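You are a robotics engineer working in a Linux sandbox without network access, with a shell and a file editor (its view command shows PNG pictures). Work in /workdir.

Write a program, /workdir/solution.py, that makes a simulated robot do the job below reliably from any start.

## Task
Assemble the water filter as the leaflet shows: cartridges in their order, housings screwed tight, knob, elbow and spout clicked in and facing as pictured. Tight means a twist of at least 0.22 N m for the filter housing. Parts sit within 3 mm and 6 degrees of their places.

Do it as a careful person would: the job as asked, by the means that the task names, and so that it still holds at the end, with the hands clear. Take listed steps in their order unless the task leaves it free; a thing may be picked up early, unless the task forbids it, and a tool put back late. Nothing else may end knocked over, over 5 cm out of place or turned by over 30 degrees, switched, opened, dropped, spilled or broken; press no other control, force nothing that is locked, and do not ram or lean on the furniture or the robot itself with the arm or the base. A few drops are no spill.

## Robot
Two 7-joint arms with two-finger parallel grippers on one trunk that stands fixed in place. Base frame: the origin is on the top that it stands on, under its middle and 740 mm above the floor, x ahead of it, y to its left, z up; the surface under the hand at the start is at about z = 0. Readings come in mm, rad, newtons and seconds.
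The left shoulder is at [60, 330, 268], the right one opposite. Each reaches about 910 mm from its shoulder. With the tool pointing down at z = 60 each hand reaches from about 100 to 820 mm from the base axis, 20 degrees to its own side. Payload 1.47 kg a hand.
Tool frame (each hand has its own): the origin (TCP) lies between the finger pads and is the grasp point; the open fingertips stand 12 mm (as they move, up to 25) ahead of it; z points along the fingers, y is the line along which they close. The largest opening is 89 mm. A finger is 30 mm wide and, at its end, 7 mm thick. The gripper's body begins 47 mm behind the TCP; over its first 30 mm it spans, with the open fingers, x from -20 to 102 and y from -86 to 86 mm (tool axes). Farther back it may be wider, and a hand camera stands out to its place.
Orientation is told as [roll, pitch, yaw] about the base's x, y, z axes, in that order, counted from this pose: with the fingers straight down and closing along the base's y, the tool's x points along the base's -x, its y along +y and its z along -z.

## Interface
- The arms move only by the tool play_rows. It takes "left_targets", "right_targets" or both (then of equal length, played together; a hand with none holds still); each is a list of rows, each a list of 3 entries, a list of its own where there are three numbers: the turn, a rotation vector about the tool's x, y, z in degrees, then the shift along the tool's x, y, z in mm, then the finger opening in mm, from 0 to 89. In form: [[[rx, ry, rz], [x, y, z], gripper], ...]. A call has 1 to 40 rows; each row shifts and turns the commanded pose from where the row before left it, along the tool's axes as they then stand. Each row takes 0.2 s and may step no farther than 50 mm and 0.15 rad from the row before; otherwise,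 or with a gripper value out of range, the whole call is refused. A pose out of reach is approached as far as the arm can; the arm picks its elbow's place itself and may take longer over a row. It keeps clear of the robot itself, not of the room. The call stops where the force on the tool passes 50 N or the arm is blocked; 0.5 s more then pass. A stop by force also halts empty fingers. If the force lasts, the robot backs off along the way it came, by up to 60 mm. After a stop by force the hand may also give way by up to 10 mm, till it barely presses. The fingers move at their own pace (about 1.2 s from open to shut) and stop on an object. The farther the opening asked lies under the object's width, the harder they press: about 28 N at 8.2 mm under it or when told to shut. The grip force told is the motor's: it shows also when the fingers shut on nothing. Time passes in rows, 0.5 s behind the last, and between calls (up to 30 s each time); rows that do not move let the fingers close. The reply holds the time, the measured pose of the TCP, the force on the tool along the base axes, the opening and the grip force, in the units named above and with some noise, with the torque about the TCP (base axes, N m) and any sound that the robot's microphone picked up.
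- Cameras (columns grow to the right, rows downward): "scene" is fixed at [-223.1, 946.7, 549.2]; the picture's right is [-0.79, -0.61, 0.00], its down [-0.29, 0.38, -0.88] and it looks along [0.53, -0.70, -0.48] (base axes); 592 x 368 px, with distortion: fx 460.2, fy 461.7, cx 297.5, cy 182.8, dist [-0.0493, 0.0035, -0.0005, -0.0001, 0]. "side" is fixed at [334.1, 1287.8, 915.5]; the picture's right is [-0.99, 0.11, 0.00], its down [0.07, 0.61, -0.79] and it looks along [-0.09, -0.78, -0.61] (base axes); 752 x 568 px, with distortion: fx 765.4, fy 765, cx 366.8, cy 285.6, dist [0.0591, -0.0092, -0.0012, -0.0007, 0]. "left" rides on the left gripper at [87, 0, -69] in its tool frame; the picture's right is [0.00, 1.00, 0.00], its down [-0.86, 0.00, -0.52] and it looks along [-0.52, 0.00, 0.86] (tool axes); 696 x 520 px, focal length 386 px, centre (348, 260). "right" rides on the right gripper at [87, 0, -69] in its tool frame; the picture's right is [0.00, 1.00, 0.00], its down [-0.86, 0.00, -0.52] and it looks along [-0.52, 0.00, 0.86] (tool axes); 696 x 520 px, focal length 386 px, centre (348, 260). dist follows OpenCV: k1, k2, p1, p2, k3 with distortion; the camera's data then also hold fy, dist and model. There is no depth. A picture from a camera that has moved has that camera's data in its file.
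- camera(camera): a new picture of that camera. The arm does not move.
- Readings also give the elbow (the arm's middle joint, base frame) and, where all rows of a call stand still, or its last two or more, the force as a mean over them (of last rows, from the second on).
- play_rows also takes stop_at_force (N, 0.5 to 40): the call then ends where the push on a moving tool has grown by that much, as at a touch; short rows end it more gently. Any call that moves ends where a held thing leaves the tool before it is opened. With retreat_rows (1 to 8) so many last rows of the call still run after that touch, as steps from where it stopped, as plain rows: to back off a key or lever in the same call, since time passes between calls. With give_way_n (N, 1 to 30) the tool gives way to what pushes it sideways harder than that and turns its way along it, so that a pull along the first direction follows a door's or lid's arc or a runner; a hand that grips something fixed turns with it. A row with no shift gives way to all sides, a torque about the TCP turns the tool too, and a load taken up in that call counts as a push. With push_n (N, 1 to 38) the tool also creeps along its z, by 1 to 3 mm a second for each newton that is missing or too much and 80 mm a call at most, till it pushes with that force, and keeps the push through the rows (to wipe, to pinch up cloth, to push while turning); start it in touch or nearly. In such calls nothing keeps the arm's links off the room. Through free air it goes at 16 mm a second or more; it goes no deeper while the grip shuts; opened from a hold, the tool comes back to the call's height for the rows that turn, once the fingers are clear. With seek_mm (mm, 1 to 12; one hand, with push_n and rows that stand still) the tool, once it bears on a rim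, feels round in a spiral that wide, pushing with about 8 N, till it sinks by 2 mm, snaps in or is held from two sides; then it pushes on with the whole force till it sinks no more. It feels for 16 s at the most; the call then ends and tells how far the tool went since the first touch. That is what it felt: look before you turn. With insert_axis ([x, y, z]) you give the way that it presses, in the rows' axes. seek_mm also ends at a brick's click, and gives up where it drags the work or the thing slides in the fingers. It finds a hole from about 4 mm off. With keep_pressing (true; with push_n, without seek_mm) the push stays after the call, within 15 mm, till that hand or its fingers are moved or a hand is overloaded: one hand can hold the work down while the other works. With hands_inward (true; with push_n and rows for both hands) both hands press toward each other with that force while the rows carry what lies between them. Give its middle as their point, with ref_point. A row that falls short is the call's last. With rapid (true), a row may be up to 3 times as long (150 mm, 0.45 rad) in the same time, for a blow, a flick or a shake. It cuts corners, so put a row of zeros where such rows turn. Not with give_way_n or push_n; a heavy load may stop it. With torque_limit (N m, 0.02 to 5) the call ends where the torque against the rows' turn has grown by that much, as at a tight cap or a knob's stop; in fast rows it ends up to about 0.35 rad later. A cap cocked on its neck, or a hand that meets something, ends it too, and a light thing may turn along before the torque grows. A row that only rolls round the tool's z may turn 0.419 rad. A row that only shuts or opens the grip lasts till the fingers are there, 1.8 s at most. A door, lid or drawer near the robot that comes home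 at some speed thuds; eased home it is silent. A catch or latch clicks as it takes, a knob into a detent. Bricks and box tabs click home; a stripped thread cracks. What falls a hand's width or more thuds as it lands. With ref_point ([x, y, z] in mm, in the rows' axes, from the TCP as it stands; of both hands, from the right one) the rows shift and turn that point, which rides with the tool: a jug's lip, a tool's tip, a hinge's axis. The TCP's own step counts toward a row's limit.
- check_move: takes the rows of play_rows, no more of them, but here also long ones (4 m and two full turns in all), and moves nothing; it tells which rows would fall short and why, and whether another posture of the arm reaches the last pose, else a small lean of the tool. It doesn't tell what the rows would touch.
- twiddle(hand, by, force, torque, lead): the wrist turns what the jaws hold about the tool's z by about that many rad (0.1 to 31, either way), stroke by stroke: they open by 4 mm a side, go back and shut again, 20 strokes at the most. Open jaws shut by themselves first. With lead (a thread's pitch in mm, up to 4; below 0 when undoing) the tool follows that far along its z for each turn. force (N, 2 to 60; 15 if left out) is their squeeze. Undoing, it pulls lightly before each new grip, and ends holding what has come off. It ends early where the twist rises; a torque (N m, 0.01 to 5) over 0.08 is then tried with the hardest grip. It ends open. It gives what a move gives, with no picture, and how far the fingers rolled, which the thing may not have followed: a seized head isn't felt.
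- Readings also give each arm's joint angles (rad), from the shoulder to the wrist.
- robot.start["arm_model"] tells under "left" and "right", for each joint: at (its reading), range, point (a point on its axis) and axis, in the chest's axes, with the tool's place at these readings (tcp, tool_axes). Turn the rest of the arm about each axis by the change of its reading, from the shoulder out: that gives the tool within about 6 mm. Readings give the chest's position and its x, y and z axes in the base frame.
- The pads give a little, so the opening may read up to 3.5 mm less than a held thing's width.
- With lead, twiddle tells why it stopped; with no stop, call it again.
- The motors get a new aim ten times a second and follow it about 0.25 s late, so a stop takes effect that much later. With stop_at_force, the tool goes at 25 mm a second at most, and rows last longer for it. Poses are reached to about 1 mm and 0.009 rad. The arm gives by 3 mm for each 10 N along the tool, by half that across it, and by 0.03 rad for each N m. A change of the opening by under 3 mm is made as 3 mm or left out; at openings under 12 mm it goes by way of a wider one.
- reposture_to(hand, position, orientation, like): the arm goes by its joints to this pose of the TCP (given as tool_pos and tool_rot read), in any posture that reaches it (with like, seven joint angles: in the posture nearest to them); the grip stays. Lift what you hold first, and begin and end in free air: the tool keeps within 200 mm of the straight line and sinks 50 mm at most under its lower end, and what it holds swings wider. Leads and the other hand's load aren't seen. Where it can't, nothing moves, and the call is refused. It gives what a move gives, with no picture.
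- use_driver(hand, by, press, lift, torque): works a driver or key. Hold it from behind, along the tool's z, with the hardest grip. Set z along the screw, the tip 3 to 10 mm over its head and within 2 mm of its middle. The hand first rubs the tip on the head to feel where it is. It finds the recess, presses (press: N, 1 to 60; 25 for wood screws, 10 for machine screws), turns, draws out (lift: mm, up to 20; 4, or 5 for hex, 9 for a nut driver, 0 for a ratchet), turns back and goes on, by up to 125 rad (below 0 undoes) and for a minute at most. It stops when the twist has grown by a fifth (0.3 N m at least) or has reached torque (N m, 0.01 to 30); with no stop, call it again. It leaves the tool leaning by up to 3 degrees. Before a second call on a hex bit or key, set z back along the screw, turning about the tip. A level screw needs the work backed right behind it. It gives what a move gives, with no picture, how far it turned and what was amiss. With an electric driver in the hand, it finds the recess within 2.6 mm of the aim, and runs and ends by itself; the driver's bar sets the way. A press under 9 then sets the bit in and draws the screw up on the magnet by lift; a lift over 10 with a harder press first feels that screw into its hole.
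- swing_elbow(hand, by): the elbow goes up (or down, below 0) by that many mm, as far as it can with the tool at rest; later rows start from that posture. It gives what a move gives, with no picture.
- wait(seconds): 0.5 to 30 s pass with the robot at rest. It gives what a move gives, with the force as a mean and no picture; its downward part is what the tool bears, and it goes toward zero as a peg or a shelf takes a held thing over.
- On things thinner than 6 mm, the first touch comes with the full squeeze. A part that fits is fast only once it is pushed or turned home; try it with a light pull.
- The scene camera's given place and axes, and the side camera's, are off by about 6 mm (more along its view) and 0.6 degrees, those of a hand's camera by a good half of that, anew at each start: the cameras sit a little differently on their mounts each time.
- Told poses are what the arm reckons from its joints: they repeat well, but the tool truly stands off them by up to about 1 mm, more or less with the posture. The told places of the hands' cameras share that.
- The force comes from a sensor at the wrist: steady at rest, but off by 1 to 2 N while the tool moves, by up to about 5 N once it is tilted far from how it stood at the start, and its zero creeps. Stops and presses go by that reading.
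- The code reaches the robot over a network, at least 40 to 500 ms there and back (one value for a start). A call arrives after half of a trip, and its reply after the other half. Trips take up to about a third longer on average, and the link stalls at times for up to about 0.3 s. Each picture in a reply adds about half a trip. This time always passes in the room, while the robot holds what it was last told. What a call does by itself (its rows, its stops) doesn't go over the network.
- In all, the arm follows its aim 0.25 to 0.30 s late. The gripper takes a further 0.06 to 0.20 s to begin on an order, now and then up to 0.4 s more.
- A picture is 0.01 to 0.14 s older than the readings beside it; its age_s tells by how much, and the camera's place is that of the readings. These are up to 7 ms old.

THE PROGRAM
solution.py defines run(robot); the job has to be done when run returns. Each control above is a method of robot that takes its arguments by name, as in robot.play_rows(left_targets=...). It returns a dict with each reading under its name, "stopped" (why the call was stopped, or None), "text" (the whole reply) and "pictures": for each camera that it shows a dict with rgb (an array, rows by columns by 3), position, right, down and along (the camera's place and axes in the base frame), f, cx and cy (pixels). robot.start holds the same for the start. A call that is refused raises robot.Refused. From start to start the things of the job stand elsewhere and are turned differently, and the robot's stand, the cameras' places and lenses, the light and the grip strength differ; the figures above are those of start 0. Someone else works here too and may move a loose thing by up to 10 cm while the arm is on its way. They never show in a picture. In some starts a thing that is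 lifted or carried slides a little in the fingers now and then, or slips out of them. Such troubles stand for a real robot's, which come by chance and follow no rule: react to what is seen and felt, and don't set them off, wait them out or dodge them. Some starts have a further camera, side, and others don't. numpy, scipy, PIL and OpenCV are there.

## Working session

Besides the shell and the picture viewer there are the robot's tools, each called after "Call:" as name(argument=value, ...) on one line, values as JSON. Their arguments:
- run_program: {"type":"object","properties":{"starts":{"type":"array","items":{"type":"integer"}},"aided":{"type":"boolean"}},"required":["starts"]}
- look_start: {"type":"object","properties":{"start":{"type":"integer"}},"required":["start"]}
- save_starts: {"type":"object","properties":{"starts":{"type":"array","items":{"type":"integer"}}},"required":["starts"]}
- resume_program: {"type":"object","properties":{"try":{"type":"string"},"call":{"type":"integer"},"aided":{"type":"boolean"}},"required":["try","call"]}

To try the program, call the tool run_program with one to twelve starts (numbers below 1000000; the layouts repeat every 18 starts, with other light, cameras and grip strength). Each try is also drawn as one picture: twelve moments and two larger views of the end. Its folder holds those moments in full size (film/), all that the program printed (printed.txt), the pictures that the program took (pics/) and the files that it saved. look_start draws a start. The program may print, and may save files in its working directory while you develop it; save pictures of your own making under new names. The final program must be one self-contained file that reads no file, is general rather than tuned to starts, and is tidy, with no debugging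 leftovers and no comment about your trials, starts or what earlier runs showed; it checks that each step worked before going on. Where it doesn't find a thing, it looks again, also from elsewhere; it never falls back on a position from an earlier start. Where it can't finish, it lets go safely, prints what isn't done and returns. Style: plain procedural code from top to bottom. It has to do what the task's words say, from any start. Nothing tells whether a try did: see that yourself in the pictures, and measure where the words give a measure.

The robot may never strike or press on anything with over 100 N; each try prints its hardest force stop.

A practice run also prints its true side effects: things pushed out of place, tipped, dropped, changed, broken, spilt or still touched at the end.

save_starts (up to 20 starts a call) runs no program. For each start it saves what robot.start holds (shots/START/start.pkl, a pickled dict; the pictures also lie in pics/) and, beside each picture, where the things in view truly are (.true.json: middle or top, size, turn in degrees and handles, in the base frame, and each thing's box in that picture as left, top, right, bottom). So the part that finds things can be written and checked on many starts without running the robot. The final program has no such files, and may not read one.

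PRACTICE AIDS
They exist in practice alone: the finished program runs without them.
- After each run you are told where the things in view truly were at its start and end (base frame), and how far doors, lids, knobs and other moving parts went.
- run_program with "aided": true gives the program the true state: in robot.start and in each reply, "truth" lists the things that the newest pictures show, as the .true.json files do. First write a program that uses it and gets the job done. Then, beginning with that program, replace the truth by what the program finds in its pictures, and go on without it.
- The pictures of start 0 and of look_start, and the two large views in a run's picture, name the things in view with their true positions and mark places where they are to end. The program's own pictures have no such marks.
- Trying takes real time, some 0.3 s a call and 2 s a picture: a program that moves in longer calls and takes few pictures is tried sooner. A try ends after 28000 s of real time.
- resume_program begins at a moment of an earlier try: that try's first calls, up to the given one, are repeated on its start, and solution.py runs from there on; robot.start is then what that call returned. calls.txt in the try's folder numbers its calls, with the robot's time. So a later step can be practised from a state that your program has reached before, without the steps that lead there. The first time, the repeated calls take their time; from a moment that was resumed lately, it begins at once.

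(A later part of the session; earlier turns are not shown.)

```bash
cd /workdir && cat src/e_fit* src/f_parts*
```

```text
# ---------------------------------------------------------------- fitting shapes to pictures

def camera_pose(view):
    return view["told"] @ bot["mount"][view["hand"]]


def pixels(view, points):
    """Where points, given in the camera's axes, lie in the picture."""
    return view["f"] * points[..., :2] / np.maximum(points[..., 2:], 1) + view["centre"]


def sample(image, places, order=1):
    return ndimage.map_coordinates(image, [places[..., 1], places[..., 0]], order=order, cval=0)


def clear_of_robot(view):
    """1 for the pixels that no part of the robot covers."""
    if "unmasked" not in view:
        clear = np.ones(view["rgb"].shape[:2], np.uint8)
        to_camera = inverse(camera_pose(view))
        ring = np.array([[np.cos(a), np.sin(a)] for a in np.arange(12) * np.pi / 6])

        def outlines(centres, radii):
            centres = apply(to_camera, centres)
            across = unit(np.cross(centres, Y + 1e-3))
            both = np.stack([across, unit(np.cross(centres, across))], 1)
            return centres[:, None] + (radii[:, None, None] + 1) * (ring @ both)

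        shapes = []
        for hand, q in view["joints"].items():
            centres, radii = arm_balls(hand, q, BODY_BALLS[:0] if hand == view["hand"] else hand_balls(89))
            shapes += list(outlines(centres[0], 1.1 * radii))
        for finger in np.split(hand_balls(view["gap"])[len(BODY_BALLS):], 2):
            rims = outlines(apply(view["tool"], finger[:, :3]), finger[:, 3] - 1.5)
            shapes += [rims[:-6].reshape(-1, 3), rims[-11:].reshape(-1, 3)]
        for shape in shapes:
            if shape[:, 2].min() > 10:
                cv2.fillConvexPoly(clear, cv2.convexHull(pixels(view, shape).round().astype(np.int32)), 0)
        view["unmasked"] = clear
    return view["unmasked"]


def hidden(eye, points, solids, shrink=0.3):
    """Which of the points lie behind one of the solids."""
    behind = np.zeros(len(points), bool)
    for T, half, bore, _ in solids:
        start, way = (eye - T[:3, 3]) @ T[:3, :3], (points - eye) @ T[:3, :3] + 1e-9
        ends = np.sort([(half - shrink - start) / way, (shrink - half - start) / way], axis=0)
        enter, leave = np.maximum(ends[0].max(1), 0), np.minimum(ends[1].min(1), 1)
        if bore is not None and (enter < leave).any():
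            square = (way[:, :2] ** 2).sum(1)
            middle = -way[:, :2] @ start[:2] / square
            miss = start[:2] @ start[:2] - middle ** 2 * square
            outer, inner = (np.sqrt(np.maximum(r * r - miss, 0) / square) for r in (half[0] - shrink, bore + shrink))
            enter, leave = np.maximum(enter, middle - outer), np.minimum(leave, middle + outer)
            leave[(middle - inner < enter) & (leave < middle + inner) & (bore > 0)] = 0
        behind |= (enter < leave) & (half.min() > shrink)
    return behind


def edges_of(solids, eye, spacing):
    """Points along the solids' edges and outlines as seen from the eye, and the edges' directions there."""
    points, along = [np.zeros((0, 3))], [np.zeros((0, 3))]
    for T, half, bore, paint in solids:
        lines = []
        if paint is None:
            continue
        if bore is None:
            for axis, a, b in ((np.roll([1, 0, 0], k), np.roll([0, 1, 0], k), np.roll([0, 0, 1], k)) for k in range(3)):
                lines += [((i * a + j * b) * half, axis * half) for i in (-1, 1) for j in (-1, 1)]
        else:
            for radius in filter(None, (half[0], bore)) if paint != "chrome" else ():
                angles = np.linspace(0, 2 * np.pi, int(np.clip(6.3 * radius / spacing, 10, 64)), endpoint=False)
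                circle = np.c_[np.cos(angles), np.sin(angles), 0 * angles]
                for z in (half[2], -half[2])[:1 + (half[2] > 0.5)]:
                    points.append(apply(T, radius * circle + z * Z))
                    along.append(np.cross(Z, circle) @ T[:3, :3].T)
            local = apply(inverse(T), eye)
            if np.hypot(*local[:2]) > 1.2 * half[0]:
                aside = np.degrees(np.arccos(half[0] / np.hypot(*local[:2])))
                lines += [(spin(Z, heading(local) + s * aside) @ X * half[0], half[2] * Z) for s in (-1, 1)]
        for middle, arm in lines:
            count = int(min(40, 2 * np.linalg.norm(arm) / spacing))
            points.append(apply(T, middle + np.linspace(-1, 1, count + 2)[1:-1, None] * arm))
            along.append(np.tile(unit(T[:3, :3] @ arm), (count, 1)))
    return np.vstack(points), np.vstack(along)


def find_edges(view, solids, T, others, width):
    """Looks for the edges of the solids, posed T in the camera's axes, up to so many pixels across each.

    Gives the points on the solids, the pixels found for them, the directions across and the contrast.
    """
    eye = inverse(T)[:3, 3]
    points, along = edges_of(solids, eye, 3 * np.linalg.norm(eye) / view["f"])
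    seen = apply(T, points)
    places = pixels(view, seen)
    across = unit((pixels(view, apply(T, points + 0.1 * along)) - places)[:, ::-1] * [1, -1])
    keep = (seen[:, 2] > 20) & np.all([sample(clear_of_robot(view), places + s * (width + 2) * across, 0) for s in (-1, 0, 1)], 0)
    keep[keep] = ~hidden(eye, points[keep], solids) & ~hidden(camera_pose(view)[:3, 3], apply(camera_pose(view), seen[keep]), others, -1)
    points, places, across = points[keep], places[keep], across[keep]
    if not keep.any():
        return points, places, across, np.zeros(0)
    if "tone" not in view:
        view["tone"] = cv2.GaussianBlur(np.log(view["rgb"].astype(np.float32) + 25), (0, 0), 0.7)
    steps = np.arange(-width - 1, width + 1.1, 0.5)
    grid = places[:, None, None] + steps[:, None, None] * across[:, None, None] + [[-1], [0], [1]] * (across[:, None, None, ::-1] * [1, -1])
    grid = grid.reshape(len(points), -1, 2).astype(np.float32)
    profile = cv2.remap(view["tone"], grid, None, cv2.INTER_CUBIC).reshape(len(points), -1, 3, 3).mean(2)
    slope = profile[:, 2:] - profile[:, :-2]
    slope = np.sqrt(slope.mean(2) ** 2 + 4 * slope.var(2))
    before, here, after = slope[:, :-2], slope[:, 1:-1], slope[:, 2:]
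    peaks = np.where((here >= before) & (here >= after), here, 0)
    rows, best = np.arange(len(points)), (np.sqrt(peaks) * np.exp(-0.7 * (steps[2:-2] / width) ** 2)).argmax(1)
    before, here, after = before[rows, best], here[rows, best], after[rows, best]
    offset = steps[2:-2][best] + np.clip(0.25 * (after - before) / np.maximum(2 * here - before - after, 1e-6), -0.5, 0.5)
    return points, places + offset[:, None] * across, across, peaks[rows, best]


def fit_edges(views, solids, poses_for, spread, widths, others=()):
    """Finds the values, each about its spread in size, for which poses_for(values) lays the solids on the pictures' edges.

    The search narrows through the widths (mm). Also tells for each point on the solids' edges whether it is borne out.
    """
    values, spread = np.zeros(len(spread)), np.array(spread, float)

    def misses(trial):
        return np.concatenate([((pixels(view, apply(T, points)) - places) * across).sum(1)
                               for view, T, (points, places, across, _) in zip(views, poses_for(trial), found)])

    for width in widths:
        poses = poses_for(values)
        spans = [np.clip(np.round(2 * width * view["f"] / np.linalg.norm(apply(T, solids[0][0][:3, 3]))) / 2, 1.5, 18)
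                 for view, T in zip(views, poses)]
        found = [find_edges(view, solids, T, others, span) for view, T, span in zip(views, poses, spans)]
        contrast = np.concatenate([edges[3] for edges in found])
        span = np.repeat(spans, [len(edges[3]) for edges in found])
        start, miss = values, misses(values)
        J = np.array([misses(values + step) - miss for step in np.diag(0.01 * spread)]).T * 100
        for scale in np.geomspace(span, 0.2 * span + 0.2, 8):
            left = miss + J @ ((values - start) / spread)
            weight = np.clip((contrast - 0.01) / 0.05, 0, 1) / (1 + (left / scale) ** 2) ** 2 / (2 + scale ** 2)
            values = values - spread * np.linalg.solve(J.T * weight @ J + np.eye(len(values)), J.T @ (weight * left) + values / spread)
    return values, (abs(misses(values)) < 0.9) & (contrast > 0.025)


def small_move(values):
    """The pose for a shift (mm) and a rotation vector (degrees)."""
    return pose(Rotation.from_rotvec(np.radians(values[3:6])).as_matrix(), values[:3])


def fit_pose(views, solids, T, spread, widths=(5, 3, 1.5, 0.8, 0.5), others=(), about=None):
    """Refines a pose by a shift and a turn of this spread, in the axes of a frame (the room's, at the thing, if none)."""
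    about = pose(None, apply(T, sum(bounds(solids)) / 2)) if about is None else about
    rest, cameras = inverse(about) @ T, [inverse(camera_pose(view)) @ about for view in views]
    values, borne = fit_edges(views, solids, lambda v: [C @ small_move(v) @ rest for C in cameras], spread, widths, others)
    return about @ small_move(values) @ rest, borne


# ---------------------------------------------------------------- the parts

NECKS = [(20, 100), (20, 18), (20, -64)]
DRIP_RING, INLET, OUTLET, SHAFT = (-28, -138), (-30, 152), (36, -138), (-40, -23)
PLATE = 32
SPOUT_BEND = [[0, 0, 36]] + [[32 - 32 * np.cos(a), 0, 118 + 32 * np.sin(a)] for a in np.linspace(0, np.pi, 9)] + [[64, 0, 110]]
# Each part in its own axes: z is up when it is in its place, and x is the way that it faces.
SHAPES = {
    "ring": [post(0.5, 4.3, 26.1, "red", 21.8)],
    "white cartridge": [post(0.5, 85.4, 15.8, "white", 5.4)],
    "black cartridge": [post(0.5, 85.4, 15.8, "black", 5.4)],
    "orange cartridge": [post(0.5, 85.4, 15.8, "orange", 5.4)],
    "cap": [post(0, 10, 19.6, "blue"), post(-0.1, 0, 17, "blue")],
    "housing": [post(0, 70.5, 25, "clear"), post(70.5, 98.5, 25.6, "white"), post(99.2, 100, 24, "white")],
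    "knob": [post(0.4, 17.8, 12.9, "glossy"), post(19.2, 20.1, 11, "metal"), post(19.6, 20.3, 7.1, "blue")],
    "cup": [post(1.2, 19.4, 22.3, "metal", 20), post(0.3, 1.2, 22.3, "metal")],
    "elbow": [post(0, 24.5, 8.5, "green"), post(24.5, 26.5, 6.5, "green"), post(-13.6, 0, 4, "green"),
              rod([0, 0, 16], [22, 0, 16], 7.5, "green"), rod([22, 0, 16], [26, 0, 16], 5.5, "white")],
    "spout": [post(0, 12, 5, "metal"), post(12, 36, 10, "metal")] + [rod(a, b, 5, "chrome") for a, b in zip(SPOUT_BEND, SPOUT_BEND[1:])],
    "base": [block([-61, -172.5, 0], [61, 172.5, 29.5], "white"), block([-58, -169.5, 0], [58, 169.5, PLATE]),
             post(PLATE, 37.2, 26, "white", 23.1, DRIP_RING),
             post(PLATE, 48, 9.4, "white", 5.5, INLET), post(46, 46.6, 4, "black", at=INLET),
             post(PLATE, 48, 10.4, "white", 6.7, OUTLET), post(31, 38, 10, "white", at=SHAFT), post(38, 48.4, 3.5, "white", at=SHAFT)]
    + [solid for at in NECKS for solid in (post(PLATE, 48, 20.8, "white", 17.8, at), post(PLATE, 56.2, 5, "white", at=at))],
}
KIT = {"ring": 3, "housing": 3, "orange cartridge": 1, "black cartridge": 1, "white cartridge": 1, "elbow": 1,
       "cap": 3, "knob": 1, "cup": 1, "spout": 1}
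FACING = ("elbow", "spout", "base")
UPRIGHT, INVERTED, ROLLED = np.eye(3), spin(X, 180), spin(Y, 90)


def rests(kind):
    """The ways in which a part can stand or lie, each of them turned by up to half a turn about the vertical."""
    if kind in FACING:
        return [spin(Z, yaw) @ spin(X, roll) for yaw in (0, 180) for roll in ((0,) if kind == "base" else (0, 90, -90))]
    if kind == "ring" or "cartridge" in kind:
        return [UPRIGHT] + [ROLLED] * (kind != "ring")
    return [UPRIGHT, INVERTED, ROLLED, ROLLED.T]


def bounds(solids):
    """The lowest and the highest corner of the box round these solids."""
    extents = [abs(T[:3, :3]) @ half if bore is None else half[0] * np.hypot(T[:3, 0], T[:3, 1]) + half[2] * abs(T[:3, 2])
               for T, half, bore, _ in solids]
    centres = np.array([solid[0][:3, 3] for solid in solids])
    return (centres - extents).min(0), (centres + extents).max(0)


def middle(kind):
    return sum(bounds(SHAPES[kind])) / 2


def centre_of(part):
    return apply(part["pose"], middle(part["kind"]))


def solids_of(part):
    return [] if part["pose"] is None else placed(SHAPES[part["kind"]], part["pose"])


def other_solids(part, within=250):
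    """The solids of the other parts near this one."""
    return [solid for other in world["parts"] if other is not part for solid in solids_of(other)
            if part["pose"] is None or other["kind"] == "base" or np.linalg.norm((other["pose"] - part["pose"])[:2, 3]) < within]


def lattice(low, high, step):
    axes = [(a + b) / 2 + step * (np.arange(n) - (n - 1) / 2) for a, b, n in zip(low, high, np.ceil((high - low) / step).astype(int))]
    return np.stack(np.meshgrid(*axes, indexing="ij"), -1)


def load_balls(kind, in_hand):
    """Balls in the tool frame that cover a part in the hand."""
    balls = []
    for T, half, _, _ in placed(SHAPES[kind], in_hand):
        count = int(np.ceil(half[2] / half[0] * 1.5))
        for along in (np.arange(count) + 0.5) / count * 2 - 1:
            balls.append([*apply(T, along * half[2] * Z), np.hypot(half[0], half[2] / count)])
    return np.array(balls)


def inner_points(solid):
    """Some points spread through a solid."""
    T, half, bore, _ = solid
    shares = np.random.default_rng(0).uniform(-0.8, 0.8, (int(np.clip(np.sort(half)[1:].prod() / 6, 6, 40)), 3))
    if bore is not None:
        radius = (half[0] + bore) / 2 + shares[:, 0] * (half[0] - bore) * 0.4
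        shares[:, :2] = radius[:, None] / half[0] * np.c_[np.cos(4 * shares[:, 1]), np.sin(4 * shares[:, 1])]
    return apply(T, shares * half)
```

```bash
cd /workdir && cat src/g_find* src/h_survey*
```

```text
# ---------------------------------------------------------------- finding things by their paint

# Each paint under white light: the ends of a line in (log red/green, log blue/green), how far from that line
# it may lie, and the range of its log brightness (0 is white plastic in full light).
PAINTS = {
    "table": ((0.21, -0.12), (0.38, -0.41), 0.075, -1.65, -0.3),
    "red": ((0.7, -0.12), (1.5, -0.16), 0.14, -3, 1),
    "orange": ((0.52, -0.48), (0.72, -0.9), 0.08, -3, 1),
    "green": ((-0.3, -0.26), (-1.1, -0.72), 0.14, -3, 1),
    "blue": ((-0.2, 0.33), (-0.8, 0.65), 0.15, -3, 1),
    "clear": ((-0.17, 0.13), (0.06, -0.04), 0.06, -1.8, 1),
    "white": ((0, 0), (0.05, -0.09), 0.06, -1.15, 2),
    "black": ((0, 0.03), (0.08, -0.08), 0.1, -5, -1.1),
    "glossy": ((0, 0.03), (0.3, -0.3), 0.13, -5, -1.35),
    "metal": ((0, 0), (0.1, -0.13), 0.07, -1.6, 2),
    "chrome": ((0, 0), (0.14, -0.18), 0.07, -1.6, 2)}
TABLE_TINT = np.array([0.33, -0.31, -1.0], np.float32)


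def tints(view):
    red, green, blue = cv2.split(np.log(cv2.GaussianBlur(view["rgb"].astype(np.float32), (0, 0), 0.8) + 4))
    return np.dstack([red - green, blue - green, (red + green + blue) / 3])


def balance(views):
    """Takes each camera's colour cast from the wood of the table."""
    for hand in {view["hand"] for view in views}:
        seen = np.vstack([tints(view)[::4, ::4].reshape(-1, 3) for view in views if view["hand"] == hand])
        bot["cast"][hand] = np.median(seen[(seen[:, 0] > 0.1) & (seen[:, 0] - seen[:, 1] > 0.25)], 0) - TABLE_TINT
    for view in views:
        for known in [*PAINTS, "wood"]:
            view.pop(known, None)


def paint_map(view, paint):
    """How well each pixel fits this paint, from 0 to 255."""
    if paint not in view:
        a, b, tolerance, darkest, brightest = PAINTS[paint]
        tint = tints(view) - bot["cast"][view["hand"]]
        off, line = tint[..., :2] - np.float32(a), np.float32(b) - np.float32(a)
        off -= np.clip(off @ line / (line @ line), 0, 1)[..., None] * line
        chroma = np.clip(1.5 - np.hypot(off[..., 0], off[..., 1]) / tolerance, 0, 1)
        light = np.clip(0.5 + 4 * np.minimum(tint[..., 2] - darkest, brightest - tint[..., 2]), 0, 1)
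        view[paint] = (255 * chroma * light).astype(np.uint8)
    return view[paint]


def paint_share(views, solids, T, others=()):
    """How well the pictures show the paints of the solids in this pose, from 0 to 1."""
    solids, shares = placed(solids, T), []
    for paint in {solid[3] for solid in solids} - {None}:
        points = np.vstack([inner_points(solid) for solid in solids if solid[3] == paint])
        covers = [solid for solid in solids if solid[3] not in (paint, None)] + list(others)
        for view in views:
            local = apply(inverse(camera_pose(view)), points)
            shown = (sample(clear_of_robot(view), pixels(view, local), 0) > 0) & (local[:, 2] > 20)
            shown &= ~hidden(camera_pose(view)[:3, 3], points, covers)
            shares += list(sample(paint_map(view, paint), pixels(view, local[shown]), 0) / 255)
    return sum(shares) / max(len(shares), 6)


def level_image(view, image, height, corner, shape, cell):
    """The picture laid onto a grid of cells at this height."""
    eye = camera_pose(view)
    if height > eye[2, 3] - 30:
        return np.zeros(shape, image.dtype)
    to_camera = eye[:3, :3].T @ np.c_[cell * Y, cell * X, [corner[0] + cell / 2, corner[1] + cell / 2, height] - eye[:3, 3]]
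    lens = np.array([[view["f"], 0, view["centre"][0]], [0, view["f"], view["centre"][1]], [0, 0, 1]])
    return cv2.warpPerspective(image, lens @ to_camera, tuple(shape[::-1]), flags=cv2.INTER_LINEAR | cv2.WARP_INVERSE_MAP)


def template(kind, rest):
    """Points on top of a resting part, and others just round it that must not show its paint: (pose, points, paints, weights)."""
    low, high = bounds(placed(SHAPES[kind], pose(rest)))
    T = pose(rest, -np.r_[(low + high)[:2] / 2, low[2]])
    solids = [solid for solid in placed(SHAPES[kind], T) if solid[3]]
    step = 5.0 if kind == "base" else 1.5
    grid = lattice(bounds(solids)[0] - [7 * step, 7 * step, 0], bounds(solids)[1] + [7 * step, 7 * step, 0], step)
    owner = np.zeros(grid.shape[:3], int)
    for number, solid in enumerate(solids, 1):
        owner[distance_to(grid.reshape(-1, 3), [solid]).reshape(owner.shape) < 0.2] = number
    top = owner.shape[2] - 1 - (owner[..., ::-1] > 0).argmax(2)
    away, (i, j) = ndimage.distance_transform_edt(~owner.any(2), return_indices=True)
    heights = grid[i, j, top[i, j], 2]
    points = np.dstack([grid[..., 0, :2], ndimage.grey_closing(heights, 31) if kind == "cup" else heights]).reshape(-1, 3)
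    paints = np.array([solid[3] for solid in solids])[owner[i, j, top[i, j]] - 1].ravel()
    inside, beside = away.ravel() == 0, (away.ravel() > 2) & (away.ravel() < 6)
    chosen = []
    for paint in sorted(set(paints)):
        own = inside & (paints == paint)
        off = ndimage.distance_transform_edt(~own.reshape(away.shape)).ravel()
        for zone, sign in ((own, 1), (beside & (off < off[beside].min() + 4), -1)):
            pool = np.random.default_rng(0).permutation(np.flatnonzero(zone))[:36]
            chosen += [(points[k], paint, sign * np.sqrt(own.sum()) / len(pool)) for k in pool]
    points, paints, weights = map(np.array, zip(*chosen))
    return T, points, paints, weights / np.maximum(weights, 0).sum()


def overlaps(kind, T, solids):
    points = np.vstack([inner_points(solid) for solid in placed(SHAPES[kind], T)])
    return (distance_to(points, solids) < -1).mean() > 0.08


def proposals(views, kind, ways, low, high, floors, known, count):
    """For each way of resting, the poses in a rectangle and apart from the known solids where the template fits best."""
    cell, border = (5.0, 44) if kind == "base" else (2.5, 40)
    size = np.ceil((np.array(high) - low) / cell).astype(int)
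    grid = (np.array(low) - border * cell, tuple(size + 2 * border), cell)
    counts, shares, found, least = {}, {}, [], 1.3 if len(views) > 4 else 1

    def share(paint, height):
        if height not in counts:
            counts[height] = sum(level_image(view, clear_of_robot(view), height, *grid).astype(np.float32) for view in views)
        if (paint, height) not in shares:
            total = sum(level_image(view, paint_map(view, paint) * clear_of_robot(view), height, *grid).astype(np.float32) for view in views)
            shares[paint, height] = (total / 255 / np.maximum(counts[height], least)) ** (1.5 if paint == "chrome" else 3)
        return shares[paint, height]

    for rest in ways:
        if (kind, rest.tobytes()) not in world["templates"]:
            world["templates"][kind, rest.tobytes()] = template(kind, rest)
        T, points, paints, weights = world["templates"][kind, rest.tobytes()]
        yaws = range(0, 180, {"base": 4, "spout": 7}.get(kind, 12)) if kind in FACING or abs(rest[2, 2]) < 0.5 else [0]
        peaks = []
        for floor in floors:
            best, best_yaw = np.full(size, -1.0, np.float32), np.zeros(size)
            for yaw in yaws:
                score = np.zeros(size, np.float32)
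                steps = np.round(points @ spin(Z, yaw).T / cell).astype(int) + border
                for (i, j, _), z, paint, weight in zip(steps, points[:, 2], paints, weights):
                    score += np.float32(weight) * share(paint, 4 * round((z + floor) / 4))[i:i + size[0], j:j + size[1]]
                best_yaw[score > best] = yaw
                np.maximum(best, score, out=best)
            peaks += [(best[i, j], best_yaw[i, j], [*(low + (np.array([i, j]) + 0.5) * cell), floor])
                      for i, j in np.argwhere((best == ndimage.maximum_filter(best, 9)) & (best > 0.12))]
        poses = (pose(spin(Z, yaw), place) @ T for _, yaw, place in sorted(peaks, reverse=True)[:60])
        found += islice((T for T in poses if not overlaps(kind, T, known)), count)
    return found


def views_of(views, point, count=6):
    """The views that show this point, the nearest first."""
    local = [apply(inverse(camera_pose(view)), [point]) for view in views]
    shown = [(np.linalg.norm(p), k) for k, p in enumerate(local)
             if p[0, 2] > 20 and sample(clear_of_robot(views[k]), pixels(views[k], p), 0)[0]]
    return [views[k] for _, k in sorted(shown)[:count]]


def confirm(views, kind, T, spread, others=(), about=None, widths=(5, 3, 1.5, 0.8, 0.5)):
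    """Fits a part to the pictures from this pose on. Gives the pose, how sure it is (0 to 1) and how much was seen."""
    T, borne = fit_pose(views, SHAPES[kind], T, spread, widths, others, about)
    painted = paint_share(views, SHAPES[kind], T, others) / (0.4 if kind in ("spout", "cup") else 0.75)
    return T, borne.sum() / max(len(borne), 30) * min(1, painted), len(borne) / len(views)


def apart(kind, T, other):
    return np.linalg.norm(apply(T - other, middle(kind))[:2]) > (45 if kind == "spout" else 22)


def sightings(views, kind, ways, low, high, floors, known, count):
    """The places in a rectangle where the pictures show such a part apart from the known solids, as (sureness, pose)."""
    spread = [3, 3, 0.5, 1, 1, 5] if len(floors) == 1 else [3, 3, 3, 8, 8, 8]
    fitted, found = [], []
    for T in proposals(views, kind, ways, low, high, floors, known + world["fixed"], count + 3):
        near = views_of(views, apply(T, middle(kind)))
        close = [solid for solid in known if np.linalg.norm((solid[0] - T)[:2, 3]) < 150 + solid[1].max()]
        for yaw in ((0, -4, 4) if kind == "spout" else (0,)) if near else ():
            fit, sure, seen = confirm(near, kind, pose(spin(Z, yaw) @ T[:3, :3], T[:3, 3]), spread, close)
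            fitted.append((fit, sure * (0.8 if len(near) == 1 and len(views) > 4 else 1), seen))
            if sure < 0.25:
                break
    for T, sure, seen in sorted(fitted, key=lambda fit: (0.25 - fit[1]) * fit[2]):
        if sure > 0.3 and all(apart(kind, T, other) for _, other in found):
            found.append((sure, T))
    return sorted(found, key=lambda sighting: -sighting[0])


def find(views, kind, low, high, known, count, like=None):
    """Up to so many sightings of a part: resting like this pose or, failing that, in any way and also on other things."""
    found = []
    if like is not None:
        ways = [rest for rest in rests(kind) if any(abs(rest[2, 2] - T[2, 2]) < 0.6 for T in like)]
        found = sightings(views, kind, ways, low, high, [bounds(placed(SHAPES[kind], like[0]))[0][2]], known, count)[:count]
    if len(found) < count or found[-1][0] < 0.52:
        for sure, T in sightings(views, kind, rests(kind), low, high, [0, 11, PLATE], known, count):
            rivals = [k for k, (_, other) in enumerate(found) if not apart(kind, T, other)]
            if all(sure > found[k][0] + 0.1 for k in rivals):
                found = [sighting for k, sighting in enumerate(found) if k not in rivals] + [(sure - 0.1 * bool(like), T)]
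    return sorted((sighting for sighting in found if sighting[0] > 0.3), key=lambda sighting: -sighting[0])[:count]


def as_laid_out(kind):
    """The poses, bar place and yaw, in which such parts are laid out for the job."""
    if kind == "elbow":
        return [pose(spin(X, 90), 8.5 * Z)]
    return [pose(None, {"ring": 11, "spout": 10}.get(kind, 0) * Z)] + [pose(ROLLED)] * (kind == "housing")


def calibrate(hand, views, base):
    """Finds how a hand's camera sits on its mount, from pictures of the base. Gives the base's pose and how sure it is."""
    views = views_of([view for view in views if view["hand"] == hand], apply(base, [0, 0, PLATE]), 9)

    def poses_for(values):
        T = base @ small_move([*values[6:8], 0, 0, 0, values[8]])
        return [inverse(shifted(view["told"], off) @ small_move(values[:6])) @ T for view, off in zip(views, values[9:].reshape(-1, 3))]

    spread = np.r_[5, 5, 5, 0.5, 0.5, 0.5, 10, 10, 3, np.full(3 * len(views), 0.3)]
    values, borne = fit_edges(views, SHAPES["base"], poses_for, spread, (14, 10, 6, 4, 3, 2, 1.5, 1))
    bot["mount"][hand] = small_move(values[:6])
    return base @ small_move([*values[6:8], 0, 0, 0, values[8]]), borne.mean()


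def free_of_things(views, height):
    """The map's cells at this height through which a picture shows the table's wood."""
    for view in views:
        if "wood" not in view:
            view["wood"] = (cv2.GaussianBlur(paint_map(view, "table"), (0, 0), 2.5) > 170) * clear_of_robot(view)
    return sum(level_image(view, view["wood"], height, MAP_CORNER, MAP_SHAPE[:2], FIELD_CELL) for view in views) > 0


def map_table(views):
    """Keeps the arms within the table as far as it has been seen, for it may end at a wall. Gives its near edge."""
    low, high = np.percentile(map_cells()[ndimage.binary_opening(free_of_things(views, 0), np.ones((3, 3)))], [0.2, 99.8], axis=0)
    world["walls"] = np.array([np.minimum(world["walls"][0], low), np.maximum(world["walls"][1], high)])
    return low[0]


def heights_in(views):
    """How high things may stand on the table, going by where the pictures show its wood."""
    free = np.dstack([free_of_things(views, level * FIELD_CELL + 1) for level in range(MAP_SHAPE[2])])
    return np.where(free.any(2), free.argmax(2), MAP_SHAPE[2]) * FIELD_CELL


def map_clutter(views):
    """Maps the other things than the parts."""
    heights = ndimage.grey_closing(np.minimum(heights_in(views), unknown_heights()), (3, 3))
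    heights[map_cells()[..., 0] < map_table(views) + 20] = 0
    world["heights"] = heights
    strike_from_clutter(world["fixed"] + [solid for part in world["parts"] for solid in solids_of(part)])


def strike_from_clutter(solids):
    cells, heights = map_cells().reshape(-1, 2), world["heights"].copy()
    filled = [(T, half, bore and 0, paint) for T, half, bore, paint in solids]
    beside = np.min([distance_to(np.c_[cells, np.full(len(cells), z)], filled) for z in (10, 25, 90)], 0) < 14
    heights[beside.reshape(heights.shape)] = 0
    set_heights(ndimage.grey_opening(heights, (2, 2)))


# ---------------------------------------------------------------- surveying the table

EYE_HEIGHT = 430


def look_down(x, y, hands=HANDS):
    """A picture straight down on a spot, or as near to it as a hand can get. Gives a list of one view or none."""
    spots = [np.array([x, y]) + share * np.array([370 - x, 0.3 * (world["middle"] - y)]) for share in (0, 0.25, 0.5)]
    view = look_from([np.r_[spot, EYE_HEIGHT] for spot in spots], [x, y, 0], hands)
    return [view] if view else []


def find_base(views, otherwise=None):
    fits = []
    for T in proposals(views, "base", rests("base"), np.array([100, -600]), np.array([620, 700]), [0], world["fixed"], 2):
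        near = views_of(views, T[:3, 3], 1)
        if near:
            fits.append(confirm(near, "base", T, [8, 8, 6, 1, 1, 3], widths=(12, 8, 5, 3, 2, 1.5)))
    T, sure, _ = max(fits, key=lambda fit: fit[1], default=(None, 0, 0))
    return pose(spin(Z, heading(T[:3, 0])), [*T[:2, 3], 0]) if sure > 0.5 else otherwise


def survey_spots(base):
    """The spots to look down on, for each hand those on its side, from the middle outward."""
    spots = [(base[0, 3] + x, base[1, 3] + y) for y in (135, -135, 400, -400) for x in (-150, 90, 330)]
    return {hand: sorted((spot for spot in spots if (spot[1] > 0) == (hand == "left")),
                         key=lambda spot: (round(abs(spot[1]) / 20), abs(spot[0] - 370))) for hand in HANDS}


def look_for_base():
    """Looks over the table till the base shows. Gives its pose and the views."""
    views = []
    for spots in (((370, -130), (370, 130), (370, 390)), ((370, -390), (520, -130), (520, 260), (220, 130), (370, 600))):
        for x, y in spots:
            views += look_down(x, y, [HANDS[int(y < 0)]])
        balance(views)
        map_table(views)
        base = find_base(views)
        if base is not None:
            return base, views
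    raise Trouble("the filter base is nowhere to be seen")


def look_at_base(hand, base, turn):
    """Pictures of the base with the camera rolled four ways."""
    views = []
    for roll, height in ((turn, 340), (turn + 90, 380), (turn + 180, 340), (turn + 270, 380)):
        eyes = [base[:3, 3] + [x, SIDE[hand] * y, height] for x, y in ((0, 0), (0, 80), (60, 80), (0, 160), (0, 240), (-60, 300))]
        views += filter(None, [look_from(eyes, base[:3, 3] + 40 * Z, [hand], [roll, roll + 20, roll - 20])])
    return views


def survey():
    """Finds the base, learns how the cameras sit, finds the parts and maps what else stands about."""
    base, views = look_for_base()
    world["middle"] = base[1, 3]
    for hand, spots in survey_spots(base).items():
        for x, y in spots:
            if all(np.hypot(*(view["told"][:2, 3] - [x, y])) > 70 for view in views):
                views += look_down(x, y, [hand])
                map_table(views)
        views += look_at_base(hand, base, 0)
    balance(views)
    for hand in HANDS:
        fitted, sure = calibrate(hand, views, base)
        if sure < 0.5:
            more = look_at_base(hand, base, 45)
            fitted, sure = calibrate(hand, more, find_base(more, base))
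        note("calibrated", hand, sure, fitted[:3, 3], heading(fitted[:3, 0]))
        if sure < 0.35:
            raise Trouble(f"the {hand} hand's pictures do not agree on the base")
        base = fitted
    for view in views:
        view.pop("unmasked", None)
    world["base"] = {"kind": "base", "pose": base, "seat": np.eye(4)}
    world["parts"] = [world["base"]]
    for kind, count in KIT.items():
        known = [solid for part in world["parts"] for solid in solids_of(part)]
        found = find(views, kind, base[:2, 3] - [330, 520], base[:2, 3] + [330, 520], known, count, as_laid_out(kind))
        poses = [T for sure, T in found if sure > 0.4]
        world["parts"] += [{"kind": kind, "pose": T, "seat": None, "last": None, "moves": 0} for T in poses + [None] * (count - len(poses))]
    world["rack"] = [centre_of(part) for part in world["parts"] if part["kind"] == "ring" and part["pose"] is not None]
    map_clutter(views)


def lose(part, last):
    part.update(pose=None, seat=None, last=np.array(last[:2]))


def clutter_height(place):
    return ndimage.map_coordinates(world["heights"], ((place[:2] - MAP_CORNER) / FIELD_CELL - 0.5)[:, None], order=0, mode="nearest")[0]


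def spot_part(part, views, low, high, least):
    """Looks for a lost part in these pictures. What stands where other things were mapped counts for less."""
    found = find(views, part["kind"], low, high, other_solids(part), 3) if views else []
    mapped = part["last"] is not None
    sure, T = max(((sure - 0.2 * (mapped and clutter_height(apply(T, middle(part["kind"]))) > 40), T) for sure, T in found),
                  key=lambda sighting: sighting[0], default=(0, None))
    if sure > least:
        part["pose"] = T
        if not mapped:
            strike_from_clutter(solids_of(part))
    return sure > least


def search(part):
    """Looks for a lost part round where it was last, and then over the whole table."""
    views = []
    if part["last"] is not None:
        for off in ((70, 0), (-50, 80), (-50, -80)):
            views += look_down(*(part["last"] + off))
        if spot_part(part, views, part["last"] - 220, part["last"] + 220, 0.52):
            return True
    base = world["base"]["pose"]
    for hand, spots in survey_spots(base).items():
        for x, y in spots:
            views += look_down(x + world["chance"].uniform(-40, 40), y + world["chance"].uniform(-40, 40), [hand])
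    return spot_part(part, views, np.array([-120, base[1, 3] - 750]), np.array([world["walls"][1, 0], base[1, 3] + 750]), 0.38)


def look_round(place):
    """Looks at a place from low down on all sides, to learn how much room there is over the things near it."""
    views = [look_from([place + spin(Z, yaw) @ off for off in ([280, 0, 230], [240, 0, 300])], place) for yaw in range(0, 360, 45)]
    set_heights(np.minimum(world["heights"], ndimage.grey_closing(heights_in(list(filter(None, views))), (3, 3))))


def refit_base(views):
    """Finds the base anew as these pictures show it; the parts on it go along."""
    base = world["base"]
    others = other_solids(base) + held_solids()
    T, sure, _ = confirm(views, "base", base["pose"], [1.5, 1.5, 0.25, 0.03, 0.03, 0.3], others, widths=(3, 2, 1.2, 0.8, 0.5))
    if sure < 0.35:
        T, sure, _ = confirm(views, "base", base["pose"], [10, 10, 0.25, 0.03, 0.03, 4], others, widths=(12, 8, 5, 3, 1.5, 0.8))
    if sure < 0.35:
        world["base in doubt"] = True
        raise Trouble("the base is not where it was")
    move_base(T)


def move_base(T):
    change = pose(spin(Z, heading(T[:3, 0])), [*T[:2, 3], np.clip(T[2, 3], -1.5, 1.5)]) @ inverse(world["base"]["pose"])
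    for part in world["parts"]:
        if part["seat"] is not None:
            part["pose"] = change @ part["pose"]


def held_solids():
    return [solid for hand, part in bot["held"].items() if part for solid in placed(SHAPES[part["kind"]], tool_pose(hand) @ part["in_hand"])]
```

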